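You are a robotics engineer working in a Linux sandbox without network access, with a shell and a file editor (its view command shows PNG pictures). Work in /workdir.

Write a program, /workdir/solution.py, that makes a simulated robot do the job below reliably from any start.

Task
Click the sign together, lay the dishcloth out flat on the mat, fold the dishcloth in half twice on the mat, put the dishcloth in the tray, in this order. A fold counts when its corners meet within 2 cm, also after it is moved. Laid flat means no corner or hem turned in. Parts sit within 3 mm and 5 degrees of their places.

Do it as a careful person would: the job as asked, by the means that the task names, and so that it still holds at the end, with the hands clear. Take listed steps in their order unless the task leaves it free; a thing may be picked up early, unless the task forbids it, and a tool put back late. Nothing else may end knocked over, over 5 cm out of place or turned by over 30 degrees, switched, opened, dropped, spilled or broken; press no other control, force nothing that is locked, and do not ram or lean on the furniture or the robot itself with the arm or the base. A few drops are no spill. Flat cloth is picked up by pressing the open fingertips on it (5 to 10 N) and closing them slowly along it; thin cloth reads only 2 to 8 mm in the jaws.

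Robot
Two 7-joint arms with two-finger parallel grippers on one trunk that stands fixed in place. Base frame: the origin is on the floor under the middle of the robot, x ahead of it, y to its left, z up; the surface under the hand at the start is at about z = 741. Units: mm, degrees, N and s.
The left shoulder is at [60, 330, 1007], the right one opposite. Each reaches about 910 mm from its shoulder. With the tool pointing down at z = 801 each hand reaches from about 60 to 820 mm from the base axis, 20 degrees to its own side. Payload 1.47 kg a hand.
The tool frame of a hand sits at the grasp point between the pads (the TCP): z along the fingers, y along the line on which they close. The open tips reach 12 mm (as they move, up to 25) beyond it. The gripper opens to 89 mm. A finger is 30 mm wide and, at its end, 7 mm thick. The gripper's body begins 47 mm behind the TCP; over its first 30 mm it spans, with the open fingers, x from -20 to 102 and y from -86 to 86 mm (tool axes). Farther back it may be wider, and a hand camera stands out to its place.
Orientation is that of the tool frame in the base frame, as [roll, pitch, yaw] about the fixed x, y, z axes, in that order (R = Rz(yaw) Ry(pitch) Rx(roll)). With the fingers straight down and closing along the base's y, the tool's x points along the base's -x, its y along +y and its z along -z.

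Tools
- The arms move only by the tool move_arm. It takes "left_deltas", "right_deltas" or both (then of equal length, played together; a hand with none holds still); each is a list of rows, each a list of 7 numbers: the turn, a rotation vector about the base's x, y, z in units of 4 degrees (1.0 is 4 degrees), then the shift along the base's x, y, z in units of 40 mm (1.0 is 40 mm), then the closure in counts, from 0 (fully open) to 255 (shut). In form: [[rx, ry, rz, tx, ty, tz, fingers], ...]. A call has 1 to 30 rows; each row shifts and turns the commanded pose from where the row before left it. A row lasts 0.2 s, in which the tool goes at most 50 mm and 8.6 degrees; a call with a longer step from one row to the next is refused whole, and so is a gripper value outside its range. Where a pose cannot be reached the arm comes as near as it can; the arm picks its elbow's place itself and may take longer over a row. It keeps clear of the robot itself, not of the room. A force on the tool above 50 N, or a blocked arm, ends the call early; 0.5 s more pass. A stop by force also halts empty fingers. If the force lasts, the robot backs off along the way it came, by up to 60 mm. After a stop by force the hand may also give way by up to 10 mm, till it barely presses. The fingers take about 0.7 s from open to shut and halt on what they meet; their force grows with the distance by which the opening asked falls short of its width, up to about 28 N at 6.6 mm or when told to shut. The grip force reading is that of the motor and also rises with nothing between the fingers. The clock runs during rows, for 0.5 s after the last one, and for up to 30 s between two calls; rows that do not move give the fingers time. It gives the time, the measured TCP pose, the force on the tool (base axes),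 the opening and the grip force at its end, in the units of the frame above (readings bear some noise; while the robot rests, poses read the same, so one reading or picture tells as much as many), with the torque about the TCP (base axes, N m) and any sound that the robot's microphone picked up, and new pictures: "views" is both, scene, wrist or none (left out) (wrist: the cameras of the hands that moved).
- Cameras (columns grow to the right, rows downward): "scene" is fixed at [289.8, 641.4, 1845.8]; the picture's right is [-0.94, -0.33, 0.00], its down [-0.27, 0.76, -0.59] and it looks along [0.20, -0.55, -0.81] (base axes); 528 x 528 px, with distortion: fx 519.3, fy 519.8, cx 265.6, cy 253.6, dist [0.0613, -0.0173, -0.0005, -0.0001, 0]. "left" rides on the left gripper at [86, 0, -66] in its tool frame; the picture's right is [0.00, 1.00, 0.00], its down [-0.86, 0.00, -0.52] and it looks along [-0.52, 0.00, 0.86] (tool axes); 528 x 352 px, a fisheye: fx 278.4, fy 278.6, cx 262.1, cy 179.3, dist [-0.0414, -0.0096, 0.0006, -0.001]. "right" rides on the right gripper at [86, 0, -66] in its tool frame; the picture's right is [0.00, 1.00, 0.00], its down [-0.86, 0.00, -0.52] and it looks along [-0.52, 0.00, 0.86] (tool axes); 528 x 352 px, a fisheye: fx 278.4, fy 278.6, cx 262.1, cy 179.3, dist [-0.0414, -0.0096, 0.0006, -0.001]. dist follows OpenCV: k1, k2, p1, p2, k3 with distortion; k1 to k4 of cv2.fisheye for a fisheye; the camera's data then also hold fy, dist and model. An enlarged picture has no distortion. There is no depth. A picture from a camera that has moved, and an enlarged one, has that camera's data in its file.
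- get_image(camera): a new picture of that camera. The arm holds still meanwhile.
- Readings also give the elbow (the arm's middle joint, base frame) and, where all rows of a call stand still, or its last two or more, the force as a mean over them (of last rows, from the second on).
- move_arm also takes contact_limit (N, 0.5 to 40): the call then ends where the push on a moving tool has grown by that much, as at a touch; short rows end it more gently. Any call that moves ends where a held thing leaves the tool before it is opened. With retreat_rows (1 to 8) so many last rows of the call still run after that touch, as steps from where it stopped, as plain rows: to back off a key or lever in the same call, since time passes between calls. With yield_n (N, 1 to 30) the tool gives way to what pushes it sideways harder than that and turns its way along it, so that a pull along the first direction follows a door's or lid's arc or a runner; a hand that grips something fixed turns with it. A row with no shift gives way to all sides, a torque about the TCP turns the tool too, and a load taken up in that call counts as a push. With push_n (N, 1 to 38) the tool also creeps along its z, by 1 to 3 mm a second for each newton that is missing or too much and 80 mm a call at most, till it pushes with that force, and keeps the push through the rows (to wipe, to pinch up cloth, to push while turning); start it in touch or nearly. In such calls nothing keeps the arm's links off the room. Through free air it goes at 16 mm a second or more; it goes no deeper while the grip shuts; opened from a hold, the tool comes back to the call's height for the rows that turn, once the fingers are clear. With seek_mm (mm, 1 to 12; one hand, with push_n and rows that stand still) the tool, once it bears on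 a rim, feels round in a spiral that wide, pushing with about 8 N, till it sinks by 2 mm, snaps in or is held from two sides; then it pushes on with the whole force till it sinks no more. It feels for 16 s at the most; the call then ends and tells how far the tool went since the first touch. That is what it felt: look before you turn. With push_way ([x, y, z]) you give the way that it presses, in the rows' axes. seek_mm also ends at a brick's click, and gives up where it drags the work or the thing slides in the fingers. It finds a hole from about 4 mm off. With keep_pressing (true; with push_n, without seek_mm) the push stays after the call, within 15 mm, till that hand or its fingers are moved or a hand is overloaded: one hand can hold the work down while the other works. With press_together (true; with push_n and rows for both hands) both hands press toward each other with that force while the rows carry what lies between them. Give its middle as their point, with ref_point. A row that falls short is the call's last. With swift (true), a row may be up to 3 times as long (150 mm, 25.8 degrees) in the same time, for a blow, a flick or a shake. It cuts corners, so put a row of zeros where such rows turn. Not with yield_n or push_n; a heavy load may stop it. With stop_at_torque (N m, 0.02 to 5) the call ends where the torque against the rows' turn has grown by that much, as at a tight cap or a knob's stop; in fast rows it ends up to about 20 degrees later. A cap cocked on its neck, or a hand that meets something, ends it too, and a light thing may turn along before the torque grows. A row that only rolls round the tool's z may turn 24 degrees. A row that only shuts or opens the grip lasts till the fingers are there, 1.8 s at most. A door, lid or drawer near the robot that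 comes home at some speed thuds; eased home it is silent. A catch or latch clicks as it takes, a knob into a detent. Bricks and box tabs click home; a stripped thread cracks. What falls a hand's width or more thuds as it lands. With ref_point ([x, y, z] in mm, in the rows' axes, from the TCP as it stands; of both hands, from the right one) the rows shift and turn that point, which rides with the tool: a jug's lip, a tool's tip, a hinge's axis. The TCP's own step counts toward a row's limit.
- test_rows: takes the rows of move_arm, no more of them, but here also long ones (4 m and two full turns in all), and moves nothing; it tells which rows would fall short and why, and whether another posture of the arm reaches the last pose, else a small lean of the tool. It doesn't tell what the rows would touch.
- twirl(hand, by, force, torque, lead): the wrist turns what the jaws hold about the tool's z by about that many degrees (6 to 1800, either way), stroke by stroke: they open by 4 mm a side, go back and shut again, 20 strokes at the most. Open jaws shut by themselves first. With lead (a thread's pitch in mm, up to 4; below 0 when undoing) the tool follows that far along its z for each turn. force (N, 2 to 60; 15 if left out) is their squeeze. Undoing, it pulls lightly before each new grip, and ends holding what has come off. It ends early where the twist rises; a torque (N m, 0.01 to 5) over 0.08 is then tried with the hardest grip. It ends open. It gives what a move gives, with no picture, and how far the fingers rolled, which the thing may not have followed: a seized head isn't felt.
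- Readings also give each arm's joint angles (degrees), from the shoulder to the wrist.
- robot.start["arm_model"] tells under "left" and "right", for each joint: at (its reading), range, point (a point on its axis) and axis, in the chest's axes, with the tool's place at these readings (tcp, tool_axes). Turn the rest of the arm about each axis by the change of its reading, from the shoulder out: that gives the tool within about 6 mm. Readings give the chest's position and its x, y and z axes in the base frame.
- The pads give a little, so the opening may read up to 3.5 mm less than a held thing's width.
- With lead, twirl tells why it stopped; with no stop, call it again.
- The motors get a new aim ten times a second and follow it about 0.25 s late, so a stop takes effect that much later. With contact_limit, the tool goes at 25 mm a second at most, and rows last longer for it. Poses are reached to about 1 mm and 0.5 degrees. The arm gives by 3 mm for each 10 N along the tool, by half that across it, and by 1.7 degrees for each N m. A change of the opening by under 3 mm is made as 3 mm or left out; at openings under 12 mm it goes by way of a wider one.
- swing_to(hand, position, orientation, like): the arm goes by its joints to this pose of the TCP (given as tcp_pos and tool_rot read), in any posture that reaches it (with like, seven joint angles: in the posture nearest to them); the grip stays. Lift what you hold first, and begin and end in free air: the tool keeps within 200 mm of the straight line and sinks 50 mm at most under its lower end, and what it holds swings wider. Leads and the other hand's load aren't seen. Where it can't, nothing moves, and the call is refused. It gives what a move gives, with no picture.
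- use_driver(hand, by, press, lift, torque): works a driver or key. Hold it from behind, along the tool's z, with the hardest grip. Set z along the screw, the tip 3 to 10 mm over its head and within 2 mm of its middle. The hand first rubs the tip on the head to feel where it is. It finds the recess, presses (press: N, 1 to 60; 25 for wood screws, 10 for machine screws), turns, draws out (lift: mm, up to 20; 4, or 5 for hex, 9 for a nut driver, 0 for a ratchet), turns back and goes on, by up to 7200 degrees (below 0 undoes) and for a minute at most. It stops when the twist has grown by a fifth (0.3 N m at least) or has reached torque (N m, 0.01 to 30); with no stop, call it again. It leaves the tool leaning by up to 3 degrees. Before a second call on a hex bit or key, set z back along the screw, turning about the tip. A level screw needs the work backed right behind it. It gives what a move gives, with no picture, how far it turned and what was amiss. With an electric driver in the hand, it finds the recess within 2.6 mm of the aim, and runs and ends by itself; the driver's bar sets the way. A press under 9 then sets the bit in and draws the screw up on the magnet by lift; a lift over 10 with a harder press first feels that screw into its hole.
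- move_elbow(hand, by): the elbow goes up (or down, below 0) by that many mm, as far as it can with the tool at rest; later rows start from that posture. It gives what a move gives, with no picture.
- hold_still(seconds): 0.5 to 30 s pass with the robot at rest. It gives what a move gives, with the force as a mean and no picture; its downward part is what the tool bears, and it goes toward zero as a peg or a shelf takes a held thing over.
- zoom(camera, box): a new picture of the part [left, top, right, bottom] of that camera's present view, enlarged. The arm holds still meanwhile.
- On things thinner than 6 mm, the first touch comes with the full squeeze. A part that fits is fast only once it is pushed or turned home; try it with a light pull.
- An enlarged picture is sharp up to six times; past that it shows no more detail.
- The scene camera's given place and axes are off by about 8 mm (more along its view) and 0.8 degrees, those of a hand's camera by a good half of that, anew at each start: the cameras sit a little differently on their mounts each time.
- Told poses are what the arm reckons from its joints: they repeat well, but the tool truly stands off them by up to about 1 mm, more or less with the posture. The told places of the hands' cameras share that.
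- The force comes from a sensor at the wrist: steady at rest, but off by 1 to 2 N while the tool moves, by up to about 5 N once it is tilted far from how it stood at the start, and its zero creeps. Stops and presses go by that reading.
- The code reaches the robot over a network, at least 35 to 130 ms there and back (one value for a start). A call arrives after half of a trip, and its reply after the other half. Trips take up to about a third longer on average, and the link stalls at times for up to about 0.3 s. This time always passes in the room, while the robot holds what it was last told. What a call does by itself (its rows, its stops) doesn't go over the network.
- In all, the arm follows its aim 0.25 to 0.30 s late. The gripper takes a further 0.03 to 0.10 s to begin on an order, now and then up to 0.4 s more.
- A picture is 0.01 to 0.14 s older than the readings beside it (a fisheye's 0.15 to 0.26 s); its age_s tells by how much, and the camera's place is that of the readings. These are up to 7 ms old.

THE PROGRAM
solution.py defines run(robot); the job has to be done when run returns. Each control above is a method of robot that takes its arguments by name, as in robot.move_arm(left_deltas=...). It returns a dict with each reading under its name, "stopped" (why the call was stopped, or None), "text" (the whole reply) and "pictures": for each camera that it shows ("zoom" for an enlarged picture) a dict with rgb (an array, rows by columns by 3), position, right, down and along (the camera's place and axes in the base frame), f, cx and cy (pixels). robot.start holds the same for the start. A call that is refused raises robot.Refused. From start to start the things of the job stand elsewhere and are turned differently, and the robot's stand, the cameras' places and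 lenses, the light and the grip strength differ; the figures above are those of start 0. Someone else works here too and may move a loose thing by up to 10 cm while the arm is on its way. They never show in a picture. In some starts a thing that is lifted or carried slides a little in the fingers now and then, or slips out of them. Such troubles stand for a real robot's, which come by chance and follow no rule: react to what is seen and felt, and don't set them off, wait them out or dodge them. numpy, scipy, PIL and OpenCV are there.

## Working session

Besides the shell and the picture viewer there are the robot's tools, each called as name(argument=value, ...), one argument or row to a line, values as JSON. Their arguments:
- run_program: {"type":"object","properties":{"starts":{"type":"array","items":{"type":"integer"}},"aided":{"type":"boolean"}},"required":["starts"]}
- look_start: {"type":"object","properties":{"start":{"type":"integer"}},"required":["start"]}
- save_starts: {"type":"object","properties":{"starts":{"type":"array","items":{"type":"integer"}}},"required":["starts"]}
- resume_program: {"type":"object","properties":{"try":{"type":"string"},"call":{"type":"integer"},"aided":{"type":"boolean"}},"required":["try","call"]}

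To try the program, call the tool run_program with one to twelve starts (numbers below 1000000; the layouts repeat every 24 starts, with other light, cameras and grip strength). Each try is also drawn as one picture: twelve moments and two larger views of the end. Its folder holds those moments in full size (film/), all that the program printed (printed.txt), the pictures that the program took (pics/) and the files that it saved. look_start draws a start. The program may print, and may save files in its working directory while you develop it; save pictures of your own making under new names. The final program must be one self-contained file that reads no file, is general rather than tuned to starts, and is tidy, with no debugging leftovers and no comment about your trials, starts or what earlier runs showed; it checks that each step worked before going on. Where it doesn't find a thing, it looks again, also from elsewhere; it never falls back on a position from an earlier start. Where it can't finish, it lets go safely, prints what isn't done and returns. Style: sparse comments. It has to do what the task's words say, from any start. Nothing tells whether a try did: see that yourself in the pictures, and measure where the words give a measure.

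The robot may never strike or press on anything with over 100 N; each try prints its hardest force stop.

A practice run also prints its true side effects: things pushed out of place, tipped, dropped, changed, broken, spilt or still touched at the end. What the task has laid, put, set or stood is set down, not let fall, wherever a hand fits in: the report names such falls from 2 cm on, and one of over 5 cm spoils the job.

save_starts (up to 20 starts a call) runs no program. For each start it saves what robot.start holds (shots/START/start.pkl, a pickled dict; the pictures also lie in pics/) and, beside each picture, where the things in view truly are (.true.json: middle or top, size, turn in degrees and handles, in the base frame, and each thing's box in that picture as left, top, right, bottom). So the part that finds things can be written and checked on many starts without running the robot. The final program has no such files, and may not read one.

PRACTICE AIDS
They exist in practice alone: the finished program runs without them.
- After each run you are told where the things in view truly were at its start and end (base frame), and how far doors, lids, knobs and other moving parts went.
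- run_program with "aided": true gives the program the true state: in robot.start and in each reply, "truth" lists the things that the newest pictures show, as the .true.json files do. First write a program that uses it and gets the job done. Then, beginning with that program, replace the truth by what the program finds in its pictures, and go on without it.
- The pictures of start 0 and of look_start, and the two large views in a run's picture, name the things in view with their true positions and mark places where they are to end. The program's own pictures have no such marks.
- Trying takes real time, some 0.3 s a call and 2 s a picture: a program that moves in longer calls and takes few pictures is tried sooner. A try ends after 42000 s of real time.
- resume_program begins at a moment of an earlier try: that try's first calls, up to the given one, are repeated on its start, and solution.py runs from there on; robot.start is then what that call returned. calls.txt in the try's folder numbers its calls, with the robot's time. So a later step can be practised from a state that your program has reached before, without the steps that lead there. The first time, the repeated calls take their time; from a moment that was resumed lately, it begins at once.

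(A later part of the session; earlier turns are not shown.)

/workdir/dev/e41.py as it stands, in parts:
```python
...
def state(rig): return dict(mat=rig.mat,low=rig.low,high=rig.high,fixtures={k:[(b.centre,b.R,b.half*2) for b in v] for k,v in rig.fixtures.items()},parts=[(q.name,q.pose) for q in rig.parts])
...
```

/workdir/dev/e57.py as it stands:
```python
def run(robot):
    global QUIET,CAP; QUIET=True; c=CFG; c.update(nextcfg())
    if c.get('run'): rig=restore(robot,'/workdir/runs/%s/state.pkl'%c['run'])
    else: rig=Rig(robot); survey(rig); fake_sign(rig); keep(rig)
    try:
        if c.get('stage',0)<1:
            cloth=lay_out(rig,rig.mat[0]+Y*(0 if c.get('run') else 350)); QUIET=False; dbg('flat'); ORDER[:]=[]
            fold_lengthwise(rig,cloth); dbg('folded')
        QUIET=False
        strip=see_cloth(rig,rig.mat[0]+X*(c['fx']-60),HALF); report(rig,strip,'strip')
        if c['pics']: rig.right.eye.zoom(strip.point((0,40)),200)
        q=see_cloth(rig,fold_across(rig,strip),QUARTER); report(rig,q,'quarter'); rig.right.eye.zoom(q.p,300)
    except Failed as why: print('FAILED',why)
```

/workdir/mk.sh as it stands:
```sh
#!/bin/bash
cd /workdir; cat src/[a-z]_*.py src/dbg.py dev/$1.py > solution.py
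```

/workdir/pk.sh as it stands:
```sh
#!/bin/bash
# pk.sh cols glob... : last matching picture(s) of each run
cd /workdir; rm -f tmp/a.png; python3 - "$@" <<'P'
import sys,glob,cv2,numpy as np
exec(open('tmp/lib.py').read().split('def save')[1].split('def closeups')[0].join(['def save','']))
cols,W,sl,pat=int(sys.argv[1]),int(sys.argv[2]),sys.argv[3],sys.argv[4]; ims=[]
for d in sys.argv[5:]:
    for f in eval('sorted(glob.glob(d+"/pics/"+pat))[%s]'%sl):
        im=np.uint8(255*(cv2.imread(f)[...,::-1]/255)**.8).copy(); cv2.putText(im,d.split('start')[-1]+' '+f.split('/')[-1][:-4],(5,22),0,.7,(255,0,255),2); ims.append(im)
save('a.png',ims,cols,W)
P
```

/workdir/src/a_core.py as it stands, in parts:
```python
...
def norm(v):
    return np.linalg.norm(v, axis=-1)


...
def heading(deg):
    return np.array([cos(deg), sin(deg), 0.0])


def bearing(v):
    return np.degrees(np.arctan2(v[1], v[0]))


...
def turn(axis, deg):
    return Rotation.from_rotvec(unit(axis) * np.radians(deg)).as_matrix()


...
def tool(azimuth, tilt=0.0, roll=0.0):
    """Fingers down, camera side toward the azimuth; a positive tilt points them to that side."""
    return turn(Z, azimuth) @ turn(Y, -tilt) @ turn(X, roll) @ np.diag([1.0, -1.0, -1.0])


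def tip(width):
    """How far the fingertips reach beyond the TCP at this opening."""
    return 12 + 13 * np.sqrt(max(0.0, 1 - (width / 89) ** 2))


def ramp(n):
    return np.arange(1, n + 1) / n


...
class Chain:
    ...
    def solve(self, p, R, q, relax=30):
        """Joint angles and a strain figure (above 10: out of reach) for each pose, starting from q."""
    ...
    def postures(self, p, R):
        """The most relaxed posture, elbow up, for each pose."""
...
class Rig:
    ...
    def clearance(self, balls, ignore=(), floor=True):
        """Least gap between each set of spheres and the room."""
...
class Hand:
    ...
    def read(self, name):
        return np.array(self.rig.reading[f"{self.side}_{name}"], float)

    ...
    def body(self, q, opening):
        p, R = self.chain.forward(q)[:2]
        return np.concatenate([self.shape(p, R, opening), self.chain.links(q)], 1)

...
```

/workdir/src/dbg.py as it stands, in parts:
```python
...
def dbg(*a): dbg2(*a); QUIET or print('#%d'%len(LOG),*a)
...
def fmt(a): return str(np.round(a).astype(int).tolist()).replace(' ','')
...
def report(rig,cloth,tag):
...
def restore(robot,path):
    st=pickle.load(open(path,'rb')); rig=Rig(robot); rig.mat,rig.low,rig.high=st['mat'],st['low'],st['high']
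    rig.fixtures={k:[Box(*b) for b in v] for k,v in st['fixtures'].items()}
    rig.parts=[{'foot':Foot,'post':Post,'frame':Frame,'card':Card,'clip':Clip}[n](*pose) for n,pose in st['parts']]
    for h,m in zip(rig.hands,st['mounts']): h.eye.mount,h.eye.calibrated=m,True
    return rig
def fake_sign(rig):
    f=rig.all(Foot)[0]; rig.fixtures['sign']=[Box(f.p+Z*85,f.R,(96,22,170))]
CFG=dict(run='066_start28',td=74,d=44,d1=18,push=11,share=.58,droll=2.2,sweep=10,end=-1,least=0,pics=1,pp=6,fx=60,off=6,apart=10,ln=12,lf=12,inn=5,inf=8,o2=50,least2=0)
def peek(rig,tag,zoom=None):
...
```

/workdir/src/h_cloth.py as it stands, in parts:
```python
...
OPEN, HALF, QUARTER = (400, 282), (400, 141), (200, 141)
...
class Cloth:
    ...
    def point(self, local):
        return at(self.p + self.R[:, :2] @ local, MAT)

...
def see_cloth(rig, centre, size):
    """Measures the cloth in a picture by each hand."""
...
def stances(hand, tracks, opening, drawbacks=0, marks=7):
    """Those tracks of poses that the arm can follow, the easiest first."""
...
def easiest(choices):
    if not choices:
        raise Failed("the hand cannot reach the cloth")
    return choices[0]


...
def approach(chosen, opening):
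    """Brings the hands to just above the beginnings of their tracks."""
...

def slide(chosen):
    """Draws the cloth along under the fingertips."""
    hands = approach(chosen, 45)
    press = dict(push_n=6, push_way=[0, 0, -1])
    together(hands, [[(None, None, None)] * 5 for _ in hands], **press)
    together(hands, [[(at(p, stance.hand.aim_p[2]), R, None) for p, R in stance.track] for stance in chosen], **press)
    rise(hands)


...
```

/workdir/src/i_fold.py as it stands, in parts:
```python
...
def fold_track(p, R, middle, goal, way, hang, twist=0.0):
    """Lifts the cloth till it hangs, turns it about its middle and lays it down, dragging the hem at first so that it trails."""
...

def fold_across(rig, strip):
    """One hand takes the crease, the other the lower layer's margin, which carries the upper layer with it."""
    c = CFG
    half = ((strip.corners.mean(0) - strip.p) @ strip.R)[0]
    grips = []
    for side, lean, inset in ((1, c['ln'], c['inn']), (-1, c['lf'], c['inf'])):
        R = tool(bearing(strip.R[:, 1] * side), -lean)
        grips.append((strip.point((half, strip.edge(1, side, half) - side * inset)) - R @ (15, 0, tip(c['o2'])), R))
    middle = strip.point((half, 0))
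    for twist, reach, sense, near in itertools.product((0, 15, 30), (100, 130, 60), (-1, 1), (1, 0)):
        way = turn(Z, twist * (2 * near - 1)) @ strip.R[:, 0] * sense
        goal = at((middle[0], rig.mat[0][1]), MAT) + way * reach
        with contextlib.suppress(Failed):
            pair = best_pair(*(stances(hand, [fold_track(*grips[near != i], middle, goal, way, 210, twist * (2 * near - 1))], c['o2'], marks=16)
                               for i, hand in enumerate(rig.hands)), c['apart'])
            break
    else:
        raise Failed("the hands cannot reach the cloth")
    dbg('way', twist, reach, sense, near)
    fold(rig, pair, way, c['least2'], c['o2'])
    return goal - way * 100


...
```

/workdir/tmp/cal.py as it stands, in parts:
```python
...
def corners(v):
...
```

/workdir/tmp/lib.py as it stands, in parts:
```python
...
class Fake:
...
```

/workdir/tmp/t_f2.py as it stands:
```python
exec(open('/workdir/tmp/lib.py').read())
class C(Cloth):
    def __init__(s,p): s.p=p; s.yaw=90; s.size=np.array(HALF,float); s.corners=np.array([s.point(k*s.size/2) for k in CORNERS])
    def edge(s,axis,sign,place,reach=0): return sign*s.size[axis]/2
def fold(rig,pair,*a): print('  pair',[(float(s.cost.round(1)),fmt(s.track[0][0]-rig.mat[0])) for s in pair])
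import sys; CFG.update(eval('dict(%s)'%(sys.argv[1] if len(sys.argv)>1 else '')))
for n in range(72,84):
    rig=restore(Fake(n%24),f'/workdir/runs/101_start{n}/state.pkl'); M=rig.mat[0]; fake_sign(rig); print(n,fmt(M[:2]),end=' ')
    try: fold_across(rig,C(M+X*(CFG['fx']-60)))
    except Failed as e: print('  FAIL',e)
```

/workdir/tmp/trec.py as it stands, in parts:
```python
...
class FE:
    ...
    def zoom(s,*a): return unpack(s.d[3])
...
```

View /workdir/tmp/a.png

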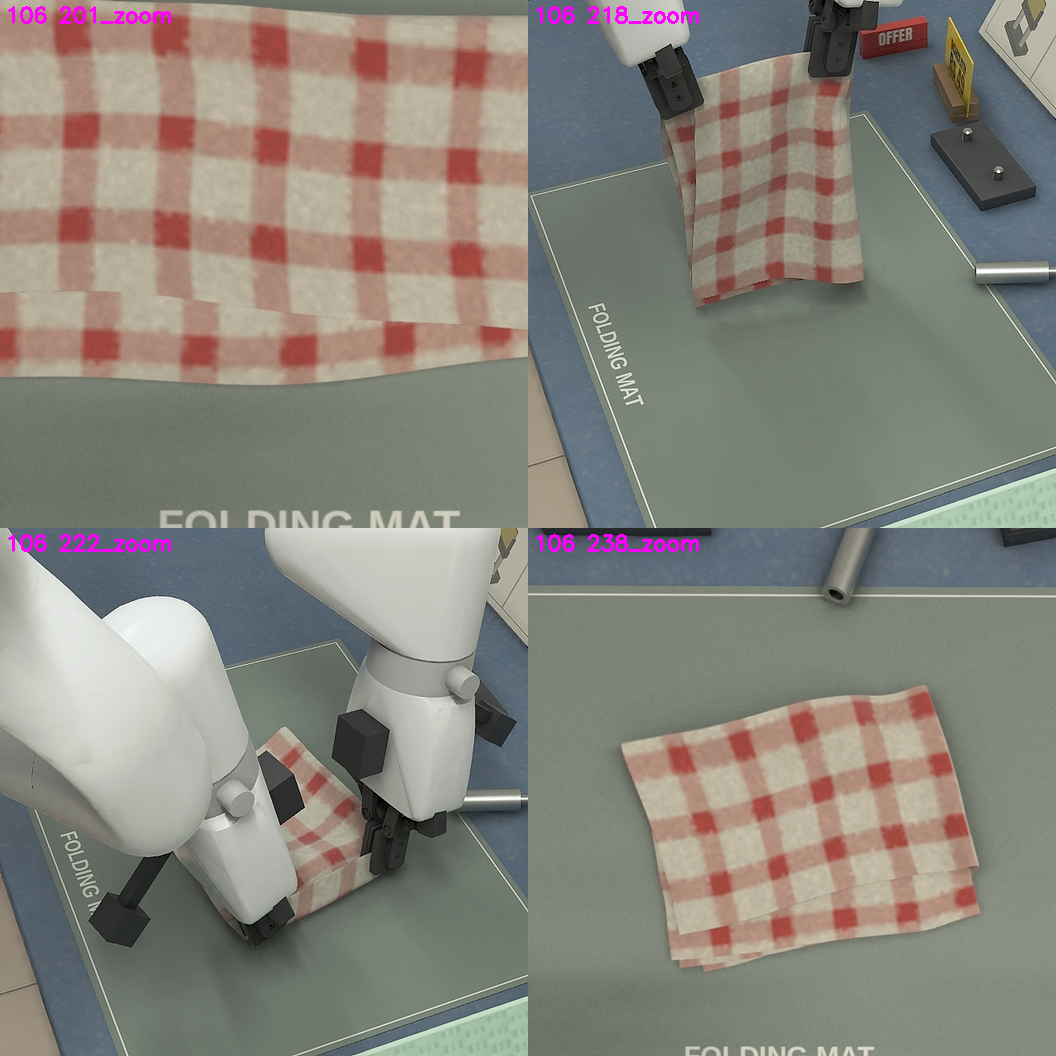

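```bash
cd /workdir; grep -h "top-bottom" runs/09*/log.txt runs/101*/log.txt | awk '{print $(NF-1),$NF}' | tr '\n' ';'; cd tmp; cat > t_f2b.py <<'E'
exec(open('/workdir/tmp/lib.py').read())
import sys; CFG.update(eval('dict(%s)'%(sys.argv[1] if len(sys.argv)>1 else ''))); c=CFG; yaw=c.get('yaw',90)
for n in c.get('ns',(75,72,78)):
    rig=restore(Fake(n%24),f'/workdir/runs/101_start{n}/state.pkl'); M=rig.mat[0]; print(n,fmt(M[:2])); fake_sign(rig)
    mid=M+X*(c['fx']-60); G=[]; A=heading(yaw+90)
    for side,lean,inset in ((1,c['ln'],c['inn']),(-1,c['lf'],c['inf'])):
        R=tool(bearing(A*side),-lean); G.append((mid+A*side*(70-inset)-R@(15,0,tip(50)),R))
    for near,sense,tw in itertools.product((0,1),(-1,1),(0,15)):
        print('  near',near,'sense',sense,'tw',tw,end=': ')
        for reach in (0,60,120,180):
            S=[]; way=turn(Z,tw*(2*near-1))@Y*sense; W=[]; gs=[]
            for i,hand in enumerate(rig.hands):
                tr=fold_track(*G[near!=i],mid,mid+way*reach,way,210,tw*(2*near-1))[::5]; q,w=hand.chain.postures(tr[0][0]+Z*60,tr[0][1]); B=[]; ws=[]
                for t,R in tr: q,s=hand.chain.solve(t[None],R[None],q,relax=6); B.append(hand.body(q,50)[0]); ws.append(s[0])
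                B=np.array(B); gs.append(rig.clearance(B,floor=False).min()); S.append(B); W.append(max(ws))
            a,b=S; a,b=a[:,a[0,:,3]>10],b[:,b[0,:,3]>10]
            D=(norm(a[:,:,None,:3]-b[:,None,:,:3])-a[:,:,None,3]-b[:,None,:,3])
            print('| st %3.0f %3.0f g %2.0f ap %3.0f'%(*W,min(gs),D.min()),end=' ')
        print()
E
python3 t_f2b.py
```

```text
[-2,-6,1] [-4,-6,2];[-2,-4,1] [-2,-2,1];[-1,-4,1] [-10,4,0];[-1,-4,1] [-10,4,0];[-1,-7,1] [-5,-5,2];[-3,-8,1] [-6,2,2];[-3,-6,1] [-7,-5,1];[-3,-5,1] [8,1,0];[-2,-6,1] [-4,-4,2];[-2,-7,1] [-4,-1,1];[-2,-6,1] [-11,4,4];[-2,-6,1] [-14,4,0];75 [440,-146]
  near 0 sense -1 tw 0: | st   1 509 g -0 ap -40 | st   1   0 g 42 ap   2 | st   1   0 g 53 ap   1 | st   1   0 g 41 ap  -0 
  near 0 sense -1 tw 15: | st   6 513 g -13 ap  -9 | st   2   2 g 53 ap   2 | st   1   0 g 53 ap   2 | st   1   0 g 46 ap   2 
  near 0 sense 1 tw 0: | st 248   0 g 53 ap -42 | st 198   0 g 43 ap -29 | st 586   0 g 37 ap -26 | st   1   0 g 38 ap -27 
  near 0 sense 1 tw 15: | st 582   0 g 53 ap -24 | st 207   0 g 53 ap -26 | st   1   0 g 23 ap -18 | st   1   0 g  6 ap  -4 
  near 1 sense -1 tw 0: | st   1   2 g 37 ap  -7 | st   1   2 g 42 ap   7 | st 213   2 g 53 ap  20 | st 247   5 g 41 ap  31 
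  near 1 sense -1 tw 15: | st   1   2 g 52 ap  34 | st   1   3 g 43 ap  39 | st 119 117 g 48 ap  38 | st 270 140 g 39 ap  32 
  near 1 sense 1 tw 0: | st 378 120 g 53 ap  -6 | st 466 115 g 53 ap -69 | st 501 109 g 53 ap -68 | st 209   4 g 38 ap  -6 
  near 1 sense 1 tw 15: | st 398 153 g 53 ap  26 | st 447 133 g 46 ap -46 | st 523 125 g 53 ap -44 | st 214 117 g 53 ap  11 
72 [490,-98]
  near 0 sense -1 tw 0: | st   1 512 g 49 ap -11 | st   1 331 g 42 ap   2 | st   1   5 g 54 ap   2 | st   1   0 g 54 ap   1 
  near 0 sense -1 tw 15: | st 131 516 g 32 ap   2 | st   7 188 g 54 ap   2 | st   3 514 g 14 ap -29 | st   1   0 g 54 ap   2 
  near 0 sense 1 tw 0: | st 222   0 g 54 ap -31 | st 425   0 g 44 ap -30 | st 589   0 g 37 ap -31 | st   1   0 g 37 ap -27 
  near 0 sense 1 tw 15: | st 595   0 g 54 ap -18 | st  11   0 g 54 ap -21 | st   1   0 g 23 ap  -9 | st   1   0 g  5 ap  -0 
  near 1 sense -1 tw 0: | st   3   1 g 37 ap -24 | st   3   1 g 42 ap -13 | st 185   1 g 54 ap  -0 | st 246   2 g 54 ap  12 
  near 1 sense -1 tw 15: | st   3   1 g 52 ap  17 | st   3   2 g 43 ap  30 | st 117   7 g 48 ap  36 | st 258 153 g 54 ap -27 
  near 1 sense 1 tw 0: | st 336 124 g 54 ap  24 | st 426 115 g 54 ap -22 | st 318   6 g 37 ap  32 | st 232   2 g 37 ap -32 
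  near 1 sense 1 tw 15: | st 359 210 g 54 ap  20 | st 308 164 g 45 ap  24 | st 339 141 g 51 ap  37 | st 225 124 g 54 ap  -5 
78 [440,54]
  near 0 sense -1 tw 0: | st 112 415 g 36 ap  16 | st   6 514 g 17 ap -49 | st   2 180 g 51 ap  17 | st   1 154 g 51 ap  27 
  near 0 sense -1 tw 15: | st 138 285 g 20 ap  37 | st 127 519 g 12 ap -58 | st 117 184 g 51 ap  29 | st   6 150 g 51 ap  37 
  near 0 sense 1 tw 0: | st   1   0 g 51 ap -24 | st   1   0 g 42 ap -14 | st   1   0 g 36 ap  -1 | st   1   2 g 34 ap  13 
  near 0 sense 1 tw 15: | st   1   0 g 51 ap   7 | st   1   0 g 51 ap  24 | st   2   0 g 22 ap  36 | st   7   2 g  4 ap  37 
  near 1 sense -1 tw 0: | st   0 590 g 36 ap -79 | st   0   7 g 41 ap -30 | st   0   1 g 51 ap -23 | st   0   1 g 51 ap -11 
  near 1 sense -1 tw 15: | st   0   3 g 51 ap -23 | st   0   1 g 41 ap -10 | st   0   1 g 46 ap   7 | st   0   1 g 51 ap  19 
  near 1 sense 1 tw 0: | st 509   2 g 51 ap -24 | st 499   1 g 28 ap -27 | st   1   1 g 36 ap  21 | st   0   1 g 34 ap  17 
  near 1 sense 1 tw 15: | st 512 126 g 51 ap  21 | st 514 110 g 11 ap   2 | st   6   3 g 50 ap  21 | st   0   1 g 51 ap  21 
```

```bash
cd /workdir; python3 - <<'E'
s=open('src/i_fold.py').read()
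a=s.index('def fold_across'); 
s=s[:a]+'''def bare_margin(rig, strip):
    """Pushes the upper layer back at the middle of the open edge."""
    c = CFG
    half = ((strip.corners.mean(0) - strip.p) @ strip.R)[0]
    R = tool(bearing(-strip.R[:, 1]), c['lb'])
    p = strip.point((half, strip.edge(1, 1, half) - c['pin'])) - R @ (-15, 0, tip(c['ob']))
    track = [(p - strip.R[:, 1] * c['pb'] * t, R) for t in (0, *ramp(5))]
    slide([easiest(sorted(sum((stances(hand, [track], c['ob']) for hand in rig.hands), []), key=lambda stance: stance.cost))], c['ob'], c['pbn'])


'''+s[a:]
s=s.replace("for twist, reach, sense, near in itertools.product((0, 15, 30), (100, 130, 60), (-1, 1), (1, 0)):",
"for twist, (sense, reach), near in itertools.product((0, 15, 25), ((-1, 100), (-1, 60), (1, 130), (-1, 130), (-1, 25)), (1, 0)):")
open('src/i_fold.py','w').write(s)
s=open('src/h_cloth.py').read()
s=s.replace('''def slide(chosen):''','''def slide(chosen, opening=45, force=6):''').replace('''    hands = approach(chosen, 45)
    press = dict(push_n=6,''','''    hands = approach(chosen, opening)
    press = dict(push_n=force,''')
open('src/h_cloth.py','w').write(s)
s=open('src/dbg.py').read()
s=s.replace("off=6,","off=0,lb=8,pin=12,ob=40,pb=18,pbn=4,")
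open('src/dbg.py','w').write(s)
s=open('dev/e57.py').read()
s=s.replace("        q=see_cloth","""        e=strip.point((0,strip.edge(1,1,0))); bare_margin(rig,strip)
        strip=see_cloth(rig,strip.p,HALF); report(rig,strip,'strip'); dbg('edge moved',(strip.point((0,strip.edge(1,1,0)))-e)[0].round(1))
        rig.right.eye.zoom(strip.point((0,40)),240)
        q=see_cloth""")
open('dev/e57.py','w').write(s)
E
./mk.sh e57; cd tmp; python3 t_f2.py | grep -v pair; cd ..; cat > dev/cfgs.txt <<'E'
pb=18
pb=18
pb=18,ob=20
pb=24
pb=18,pbn=2.5
pb=18,ob=60
E
```

```text
72 [490,-98] #0 way 15 60 -1 1
73 [490,2] #0 way 15 100 -1 1
74 [492,-100] #0 way 15 60 -1 1
75 [440,-146] #0 way 15 25 -1 1
76 [438,-148] #0 way 15 25 -1 1
77 [440,-48] #0 way 0 130 -1 0
78 [440,54] #0 way 0 130 1 1
79 [390,-48] #0 way 0 100 -1 0
80 [440,2] #0 way 15 100 -1 1
81 [440,-148]   FAIL the hands cannot reach the cloth
82 [490,-48] #0 way 15 100 -1 1
83 [440,52] #0 way 0 130 1 1
```

run_program(
  starts=[73,75,77,78,79,82],
  aided=true,
)

```text
start 73: the program ran to its end; ended at 38 s after 20 calls; force stops 1, the hardest at 54 N; side effects: show towel is still touched; picture: runs/106_start73/film.png
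truly, at the start (base frame, mm): card frame middle [697.0, -111.0, 769.0], turned 155.0 degrees; offer card middle [720.0, 269.0, 778.0], turned -76.0 degrees; header clip middle [720.0, 394.0, 755.0], turned -136.0 degrees; sign post middle [685.0, 221.0, 750.0], turned -93.0 degrees; sign post middle [765.0, 160.0, 749.0], turned -97.0 degrees; dishcloth middle [477.0, 346.0, 741.0], its own corners [[274.0, 496.0, 736.0], [271.0, 214.0, 738.0], [672.0, 204.0, 741.0], [676.0, 479.0, 741.0]], 100% lying open; mat top [490.0, 0.0, 741.0], turned -90.0 degrees; show tray top [533.0, -393.0, 744.0], turned -91.0 degrees; card block middle [718.0, 269.0, 750.0], turned -76.0 degrees; tray middle [533.0, -393.0, 771.0], turned -91.0 degrees; sign foot middle [715.0, 100.0, 752.0], turned -90.0 degrees
truly, at the end (base frame, mm): card frame middle [697.0, -111.0, 769.0], turned 155.0 degrees; offer card middle [720.0, 269.0, 778.0], turned -76.0 degrees; header clip middle [720.0, 394.0, 755.0], turned -136.0 degrees; sign post middle [645.0, 221.0, 750.0], turned -91.0 degrees; sign post middle [765.0, 160.0, 749.0], turned -97.0 degrees; dishcloth middle [357.0, 125.0, 720.0], its own corners [[279.0, 97.0, 543.0], [290.0, -97.0, 745.0], [577.0, 162.0, 742.0], [394.0, 353.0, 741.0]], 68% lying open; mat top [490.0, 0.0, 741.0], turned -90.0 degrees; show tray top [533.0, -393.0, 744.0], turned -91.0 degrees; sign foot middle [715.0, 100.0, 752.0], turned -90.0 degrees; card block middle [718.0, 269.0, 750.0], turned -76.0 degrees; leaflet middle [898.0, 121.0, 873.0], turned -92.0 degrees; tray middle [533.0, -393.0, 771.0], turned -91.0 degrees
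CFG pb=18
FAILED stopped in row 27 (right hand): the force on the tool passed its limit at 54 N (the readings are from after the stop); the commanded pose is now the measured one

start 75: the program ran to its end; ended at 210 s after 98 calls; force stops 0; side effects: none; picture: runs/106_start75/film.png
truly, at the start (base frame, mm): card frame middle [620.0, -316.0, 769.0], turned -156.0 degrees; offer card middle [679.0, 106.0, 778.0], turned -88.0 degrees; header clip middle [637.0, 122.0, 755.0], turned -90.0 degrees; sign post middle [657.0, -143.0, 749.0], turned 165.0 degrees; sign post middle [663.0, -226.0, 749.0], turned -94.0 degrees; dishcloth middle [408.0, 213.0, 740.0], its own corners [[218.0, 345.0, 702.0], [217.0, 64.0, 725.0], [614.0, 87.0, 741.0], [593.0, 368.0, 741.0]], 100% lying open; mat top [440.0, -150.0, 741.0], turned -90.0 degrees; show tray top [544.0, -545.0, 744.0], turned -101.0 degrees; card block middle [677.0, 106.0, 750.0], turned -88.0 degrees; sign foot middle [665.0, -50.0, 752.0], turned -90.0 degrees; leaflet middle [838.0, -18.0, 873.0], turned -98.0 degrees
truly, at the end (base frame, mm): card frame middle [624.0, -316.0, 769.0], turned -154.0 degrees; offer card middle [679.0, 106.0, 778.0], turned -88.0 degrees; header clip middle [637.0, 122.0, 755.0], turned -90.0 degrees; sign post middle [657.0, -143.0, 749.0], turned 165.0 degrees; sign post middle [663.0, -226.0, 749.0], turned -94.0 degrees; dishcloth middle [451.0, -112.0, 747.0], its own corners [[367.0, -63.0, 742.0], [378.0, -46.0, 742.0], [361.0, -17.0, 742.0], [344.0, -46.0, 742.0]], 29% lying open; mat top [440.0, -150.0, 741.0], turned -90.0 degrees; show tray top [544.0, -545.0, 744.0], turned -101.0 degrees; sign foot middle [665.0, -50.0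, 752.0], turned -90.0 degrees; card block middle [677.0, 106.0, 750.0], turned -88.0 degrees; leaflet middle [838.0, -18.0, 873.0], turned -98.0 degrees; tray middle [544.0, -545.0, 771.0], turned -101.0 degrees
CFG pb=24
#33 flat
#41 pinch [2.3, 2.3]
#45 folded
#57 strip m0.94 a1.00 yaw 92 top-bottom [-2,-6,1] [-5,-3,1]
#76 strip m0.94 a0.99 yaw 93 top-bottom [-3,-6,1] [-4,-3,1]
#76 edge moved 17.8
#77 way 15 25 -1 1
#89 pinch [5.9, 3.6]
#91 up [[-35,-26,27],[-27,-7,23],[-24,-1,21],[-51,9,46]] spread 43
#92 w [3.3, 3.3]
#95 down [[-73,91,1],[-61,108,1],[-77,136,1],[-94,108,1]] spread 45
FAILED no clear way for the right arm

start 77: the program ran to its end; ended at 254 s after 135 calls; force stops 0; side effects: none; picture: runs/106_start77/film.png
truly, at the start (base frame, mm): card frame middle [683.0, -55.0, 768.0], turned -178.0 degrees; offer card middle [697.0, 162.0, 778.0], turned -103.0 degrees; header clip middle [634.0, 251.0, 755.0], turned 95.0 degrees; sign post middle [738.0, -223.0, 749.0], turned 125.0 degrees; sign post middle [677.0, -166.0, 749.0], turned -86.0 degrees; dishcloth middle [400.0, 307.0, 739.0], its own corners [[221.0, 406.0, 675.0], [227.0, 132.0, 738.0], [622.0, 213.0, 741.0], [561.0, 488.0, 741.0]], 100% lying open; mat top [440.0, -50.0, 741.0], turned -90.0 degrees; show tray top [524.0, -487.0, 744.0], turned -81.0 degrees; sign foot middle [665.0, 50.0, 752.0], turned -90.0 degrees; card block middle [696.0, 162.0, 750.0], turned -103.0 degrees; tray middle [524.0, -487.0, 771.0], turned -81.0 degrees
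truly, at the end (base frame, mm): card frame middle [683.0, -55.0, 768.0], turned -178.0 degrees; offer card middle [697.0, 162.0, 778.0], turned -103.0 degrees; header clip middle [634.0, 251.0, 755.0], turned 95.0 degrees; sign post middle [738.0, -223.0, 749.0], turned 125.0 degrees; sign post middle [677.0, -166.0, 749.0], turned -86.0 degrees; dishcloth middle [431.0, -99.0, 746.0], its own corners [[341.0, -48.0, 742.0], [357.0, -26.0, 742.0], [325.0, -24.0, 744.0], [327.0, -43.0, 744.0]], 29% lying open; mat top [440.0, -50.0, 741.0], turned -90.0 degrees; show tray top [498.0, -510.0, 744.0], turned -96.0 degrees
CFG pb=18
#55 flat
#63 pinch [2.4, 2.4]
#67 folded
#79 strip m0.97 a1.00 yaw 90 top-bottom [-2,-9,1] [-5,-6,2]
#98 strip m0.96 a1.00 yaw 91 top-bottom [2,9,0] [-4,-7,2]
#98 edge moved 10.6
#99 way 15 25 -1 1
#111 pinch [3.7, 3.1]
#113 up [[-49,-34,31],[-49,-7,30],[-77,23,27],[-88,33,53]] spread 81
#114 w [3.7, 3.1]
#117 down [[-99,100,1],[-84,123,1],[-115,124,2],[-114,105,3]] spread 35
#134 quarter m1.00 a1.16 yaw 112 L2,3,4-L1 [[15,-23,0],[10,11,2],[28,6,2]] SPREAD 35

start 78: the program crashed; ended at 252 s after 132 calls; force stops 0; side effects: none; picture: runs/106_start78/film.png
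truly, at the start (base frame, mm): card frame middle [730.0, -184.0, 768.0], turned 11.0 degrees; offer card middle [705.0, 273.0, 778.0], turned -88.0 degrees; header clip middle [632.0, 271.0, 755.0], turned 58.0 degrees; sign post middle [732.0, 163.0, 749.0], turned -108.0 degrees; sign post middle [698.0, 32.0, 749.0], turned -12.0 degrees; dishcloth middle [421.0, 375.0, 740.0], its own corners [[241.0, 553.0, 741.0], [213.0, 275.0, 709.0], [593.0, 205.0, 742.0], [638.0, 483.0, 741.0]], 100% lying open; mat top [440.0, 50.0, 741.0], turned -90.0 degrees; show tray top [475.0, -394.0, 744.0], turned -90.0 degrees; tray middle [475.0, -394.0, 771.0], turned -90.0 degrees; sign foot middle [665.0, 150.0, 752.0], turned -90.0 degrees; card block middle [703.0, 273.0, 750.0], turned -88.0 degrees
truly, at the end (base frame, mm): card frame middle [730.0, -184.0, 768.0], turned 11.0 degrees; offer card middle [705.0, 273.0, 778.0], turned -88.0 degrees; header clip middle [632.0, 271.0, 755.0], turned 58.0 degrees; sign post middle [732.0, 163.0, 749.0], turned -108.0 degrees; sign post middle [698.0, 32.0, 749.0], turned -12.0 degrees; dishcloth middle [452.0, -137.0, 742.0], its own corners [[309.0, -334.0, 741.0], [576.0, -340.0, 741.0], [587.0, 58.0, 742.0], [310.0, 51.0, 742.0]], 99% lying open; mat top [440.0, 50.0, 741.0], turned -90.0 degrees; show tray top [499.0, -606.0, 744.0], turned -50.0 degrees; tray middle [499.0, -606.0, 772.0], turned -50.0 degrees; sign foot middle [665.0, 150.0, 752.0], turned -90.0 degrees
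CFG pb=18,ob=20
Traceback (most recent call last):
  File "solution.py", line 2039, in run
    cloth=lay_out(rig,rig.mat[0]+Y*(0 if c.get('run') else 350)); QUIET=False; dbg('flat'); ORDER[:]=[]
  File "solution.py", line 1705, in lay_out
    raise Hopeless("the cloth could not be laid out on the mat")
<run_path>.Hopeless: the cloth could not be laid out on the mat

start 79: the program crashed; ended at 255 s after 132 calls; force stops 0; side effects: none; picture: runs/106_start79/film.png
truly, at the start (base frame, mm): card frame middle [712.0, -244.0, 768.0], turned 175.0 degrees; offer card middle [581.0, 219.0, 778.0], turned -60.0 degrees; header clip middle [592.0, 334.0, 755.0], turned -137.0 degrees; sign post middle [651.0, -147.0, 749.0], turned -98.0 degrees; sign post middle [597.0, -94.0, 749.0], turned 95.0 degrees; dishcloth middle [361.0, 337.0, 739.0], its own corners [[212.0, 542.0, 741.0], [173.0, 276.0, 679.0], [502.0, 141.0, 742.0], [592.0, 407.0, 741.0]], 100% lying open; mat top [390.0, -50.0, 741.0], turned -90.0 degrees; show tray top [499.0, -434.0, 744.0], turned -95.0 degrees; card block middle [579.0, 218.0, 750.0], turned -60.0 degrees; sign foot middle [615.0, 50.0, 752.0], turned -90.0 degrees; leaflet middle [812.0, 90.0, 873.0], turned -90.0 degrees
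truly, at the end (base frame, mm): card frame middle [712.0, -244.0, 768.0], turned 175.0 degrees; offer card middle [581.0, 219.0, 778.0], turned -60.0 degrees; header clip middle [587.0, 334.0, 755.0], turned -142.0 degrees; sign post middle [651.0, -147.0, 749.0], turned -98.0 degrees; sign post middle [597.0, -94.0, 749.0], turned 95.0 degrees; dishcloth middle [448.0, -138.0, 742.0], its own corners [[302.0, -339.0, 741.0], [577.0, -341.0, 741.0], [583.0, 48.0, 741.0], [307.0, 56.0, 742.0]], 100% lying open; mat top [390.0, -50.0, 741.0], turned -90.0 degrees; show tray top [531.0, -454.0, 744.0], turned -96.0 degrees; tray middle [531.0, -454.0, 772.0], turned -96.0 degrees; sign foot middle [615.0, 50.0, 752.0], turned -90.0 degrees; card block middle [579.0, 218.0, 750.0], turned -60.0 degrees
CFG pb=18,ob=60
Traceback (most recent call last):
  File "solution.py", line 2039, in run
    cloth=lay_out(rig,rig.mat[0]+Y*(0 if c.get('run') else 350)); QUIET=False; dbg('flat'); ORDER[:]=[]
  File "solution.py", line 1705, in lay_out
    raise Hopeless("the cloth could not be laid out on the mat")
<run_path>.Hopeless: the cloth could not be laid out on the mat

start 82: the program ran to its end; ended at 247 s after 120 calls; force stops 0; side effects: none; picture: runs/106_start82/film.png
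truly, at the start (base frame, mm): card frame middle [700.0, -240.0, 768.0], turned -79.0 degrees; offer card middle [743.0, 162.0, 778.0], turned -100.0 degrees; header clip middle [721.0, 269.0, 755.0], turned -3.0 degrees; sign post middle [676.0, -98.0, 750.0], turned -20.0 degrees; sign post middle [767.0, -70.0, 749.0], turned 109.0 degrees; dishcloth middle [461.0, 312.0, 740.0], its own corners [[267.0, 431.0, 698.0], [274.0, 153.0, 736.0], [673.0, 198.0, 741.0], [637.0, 477.0, 741.0]], 100% lying open; mat top [490.0, -50.0, 741.0], turned -90.0 degrees; show tray top [592.0, -472.0, 744.0], turned -91.0 degrees; sign foot middle [715.0, 50.0, 752.0], turned -90.0 degrees
truly, at the end (base frame, mm): card frame middle [700.0, -240.0, 768.0], turned -79.0 degrees; offer card middle [743.0, 162.0, 778.0], turned -100.0 degrees; header clip middle [721.0, 269.0, 755.0], turned -3.0 degrees; sign post middle [676.0, -98.0, 750.0], turned -20.0 degrees; sign post middle [767.0, -70.0, 749.0], turned 109.0 degrees; dishcloth middle [437.0, -127.0, 745.0], its own corners [[342.0, -54.0, 743.0], [346.0, -52.0, 744.0], [356.0, -43.0, 746.0], [352.0, -52.0, 747.0]], 28% lying open; mat top [490.0, -50.0, 741.0], turned -90.0 degrees; show tray top [601.0, -494.0, 744.0], turned -91.0 degrees; tray middle [601.0, -494.0, 772.0], turned -91.0 degrees; sign foot middle [715.0, 50.0, 752.0], turned -90.0 degrees; card block middle [741.0, 163.0, 750.0], turned -100.0 degrees
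CFG pb=18,pbn=2.5
#55 flat
#63 pinch [2.4, 2.4]
#67 folded
#79 strip m0.95 a1.00 yaw 88 top-bottom [-2,-10,1] [-6,-7,2]
#98 strip m0.95 a0.98 yaw 89 top-bottom [2,9,0] [-5,-7,2]
#98 edge moved 10.9
#99 way 15 60 -1 1
#111 pinch [6.0, 6.0]
#113 up [[-64,4,23],[-65,8,26],[-47,12,21],[-52,11,39]] spread 21
#114 w [3.6, 4.8]
#117 down [[-93,91,2],[-88,93,3],[-79,101,5],[-82,89,6]] spread 17
FAILED no clear way for the right arm
```

```bash
cd /workdir; sed -i "s/CFG=dict(run='066_start28',/CFG=dict(/" src/dbg.py; rm -f tmp/a.png; ./pk.sh 5 1900 "-5:" "*_zoom.png" runs/106_start77 runs/106_start82 runs/106_start75; grep -h strip runs/106_start{75,77,82}/log.txt
```

```text
#57 strip [[-57,-207,2],[-55,-201,1],[-65,199,1],[-70,196,2]]
#57 strip m0.94 a1.00 yaw 92 top-bottom [-2,-6,1] [-5,-3,1]
#76 strip [[-43,-203,2],[-40,-197,1],[-59,192,1],[-63,189,2]]
#76 strip m0.94 a0.99 yaw 93 top-bottom [-3,-6,1] [-4,-3,1]
#79 strip [[-64,-201,1],[-62,-192,0],[-59,207,1],[-64,201,3]]
#79 strip m0.97 a1.00 yaw 90 top-bottom [-2,-9,1] [-5,-6,2]
#98 strip [[-54,-200,0],[-52,-191,0],[-57,202,1],[-61,195,3]]
#98 strip m0.96 a1.00 yaw 91 top-bottom [2,9,0] [-4,-7,2]
#79 strip [[-67,-201,1],[-65,-191,0],[-54,209,1],[-60,202,3]]
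#79 strip m0.95 a1.00 yaw 88 top-bottom [-2,-10,1] [-6,-7,2]
#98 strip [[-63,-196,0],[-61,-187,0],[-50,204,1],[-55,197,3]]
#98 strip m0.95 a0.98 yaw 89 top-bottom [2,9,0] [-5,-7,2]
```

View /workdir/tmp/a.png

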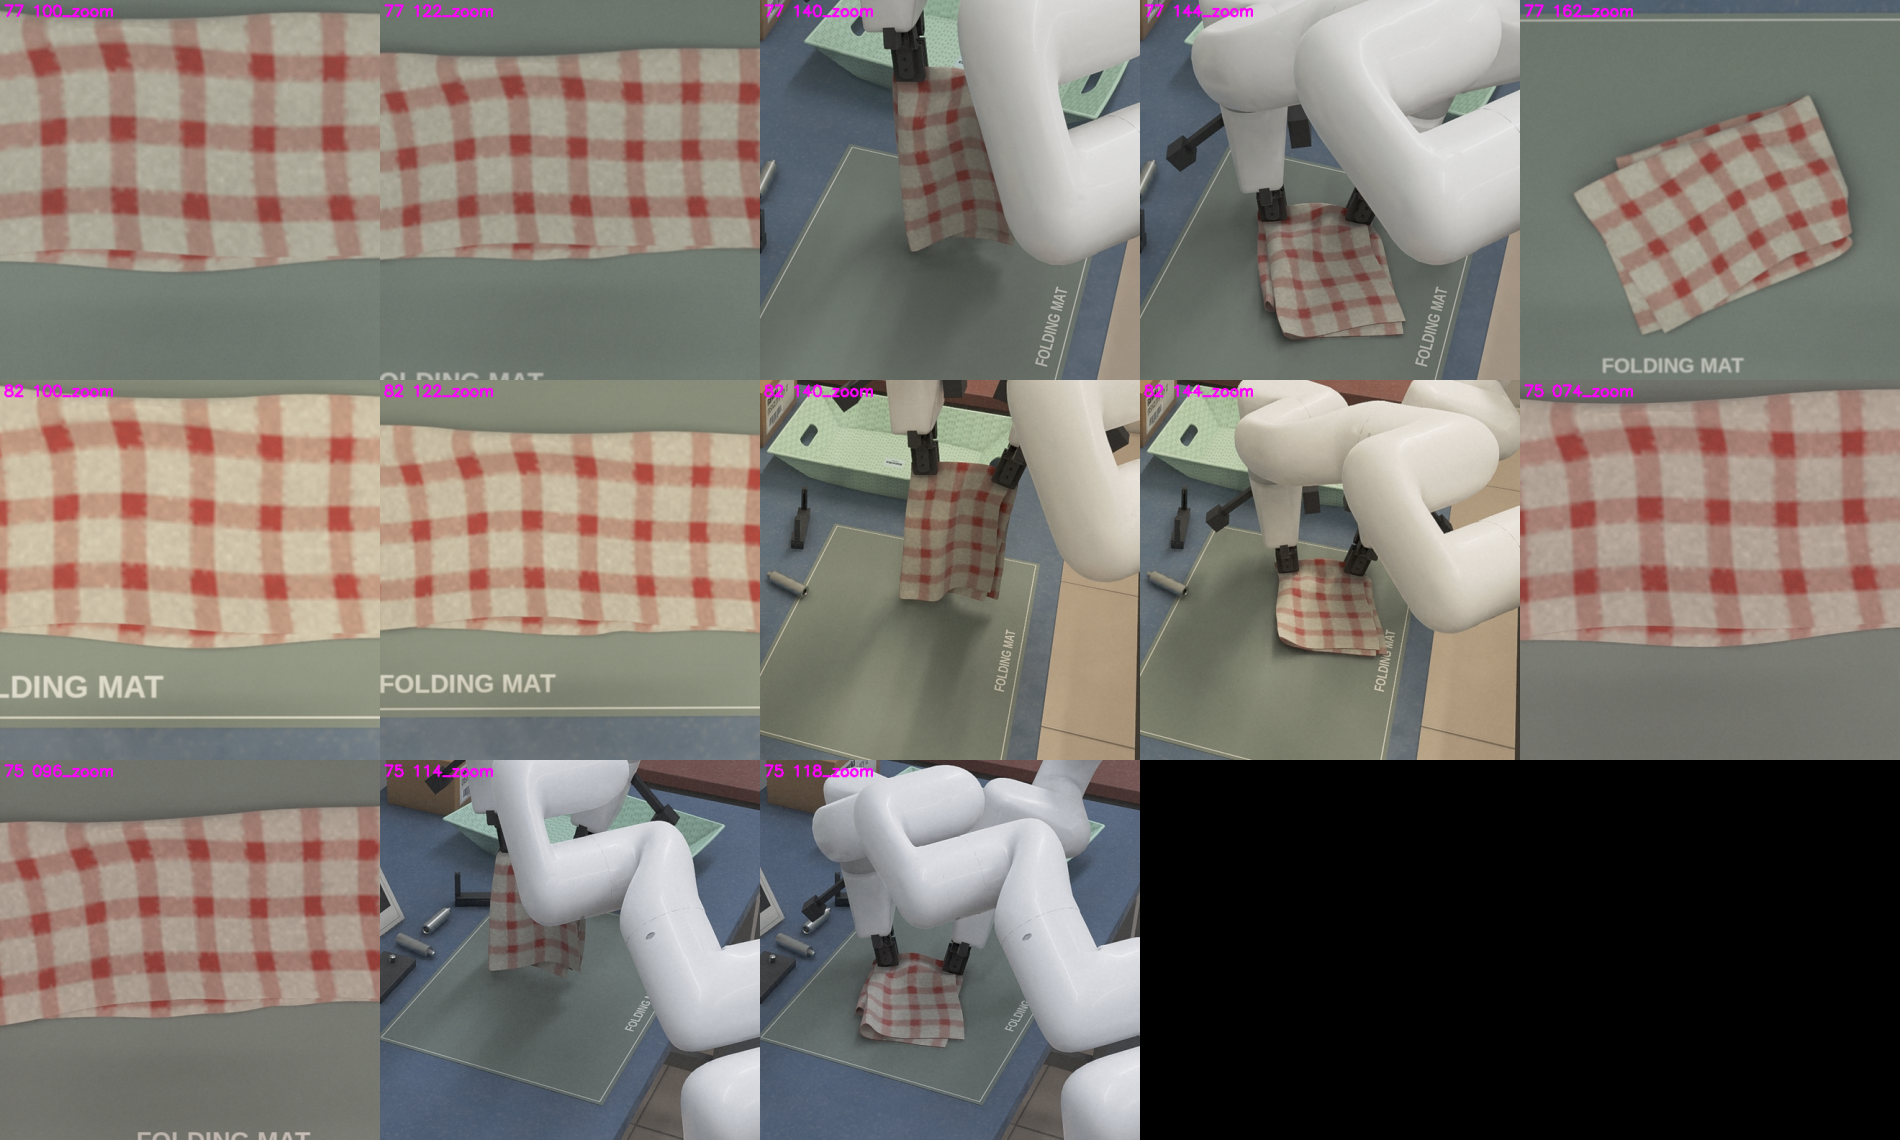

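```bash
cd /workdir; cat > tmp/t_mesh.py <<'E'
import cv2,numpy as np
ims=[cv2.imread(f) for f in ('/workdir/runs/104_start106/pics/223_zoom.png','/workdir/runs/106_start77/pics/162_zoom.png')]
print([i.shape for i in ims])
cv2.imwrite('/workdir/tmp/a.png',np.hstack([cv2.resize(i[60:460,60:460],(900,900),interpolation=cv2.INTER_CUBIC) for i in ims]))
E
rm -f tmp/a.png; python3 tmp/t_mesh.py
```

```text
[(528, 528, 3), (528, 528, 3)]
```

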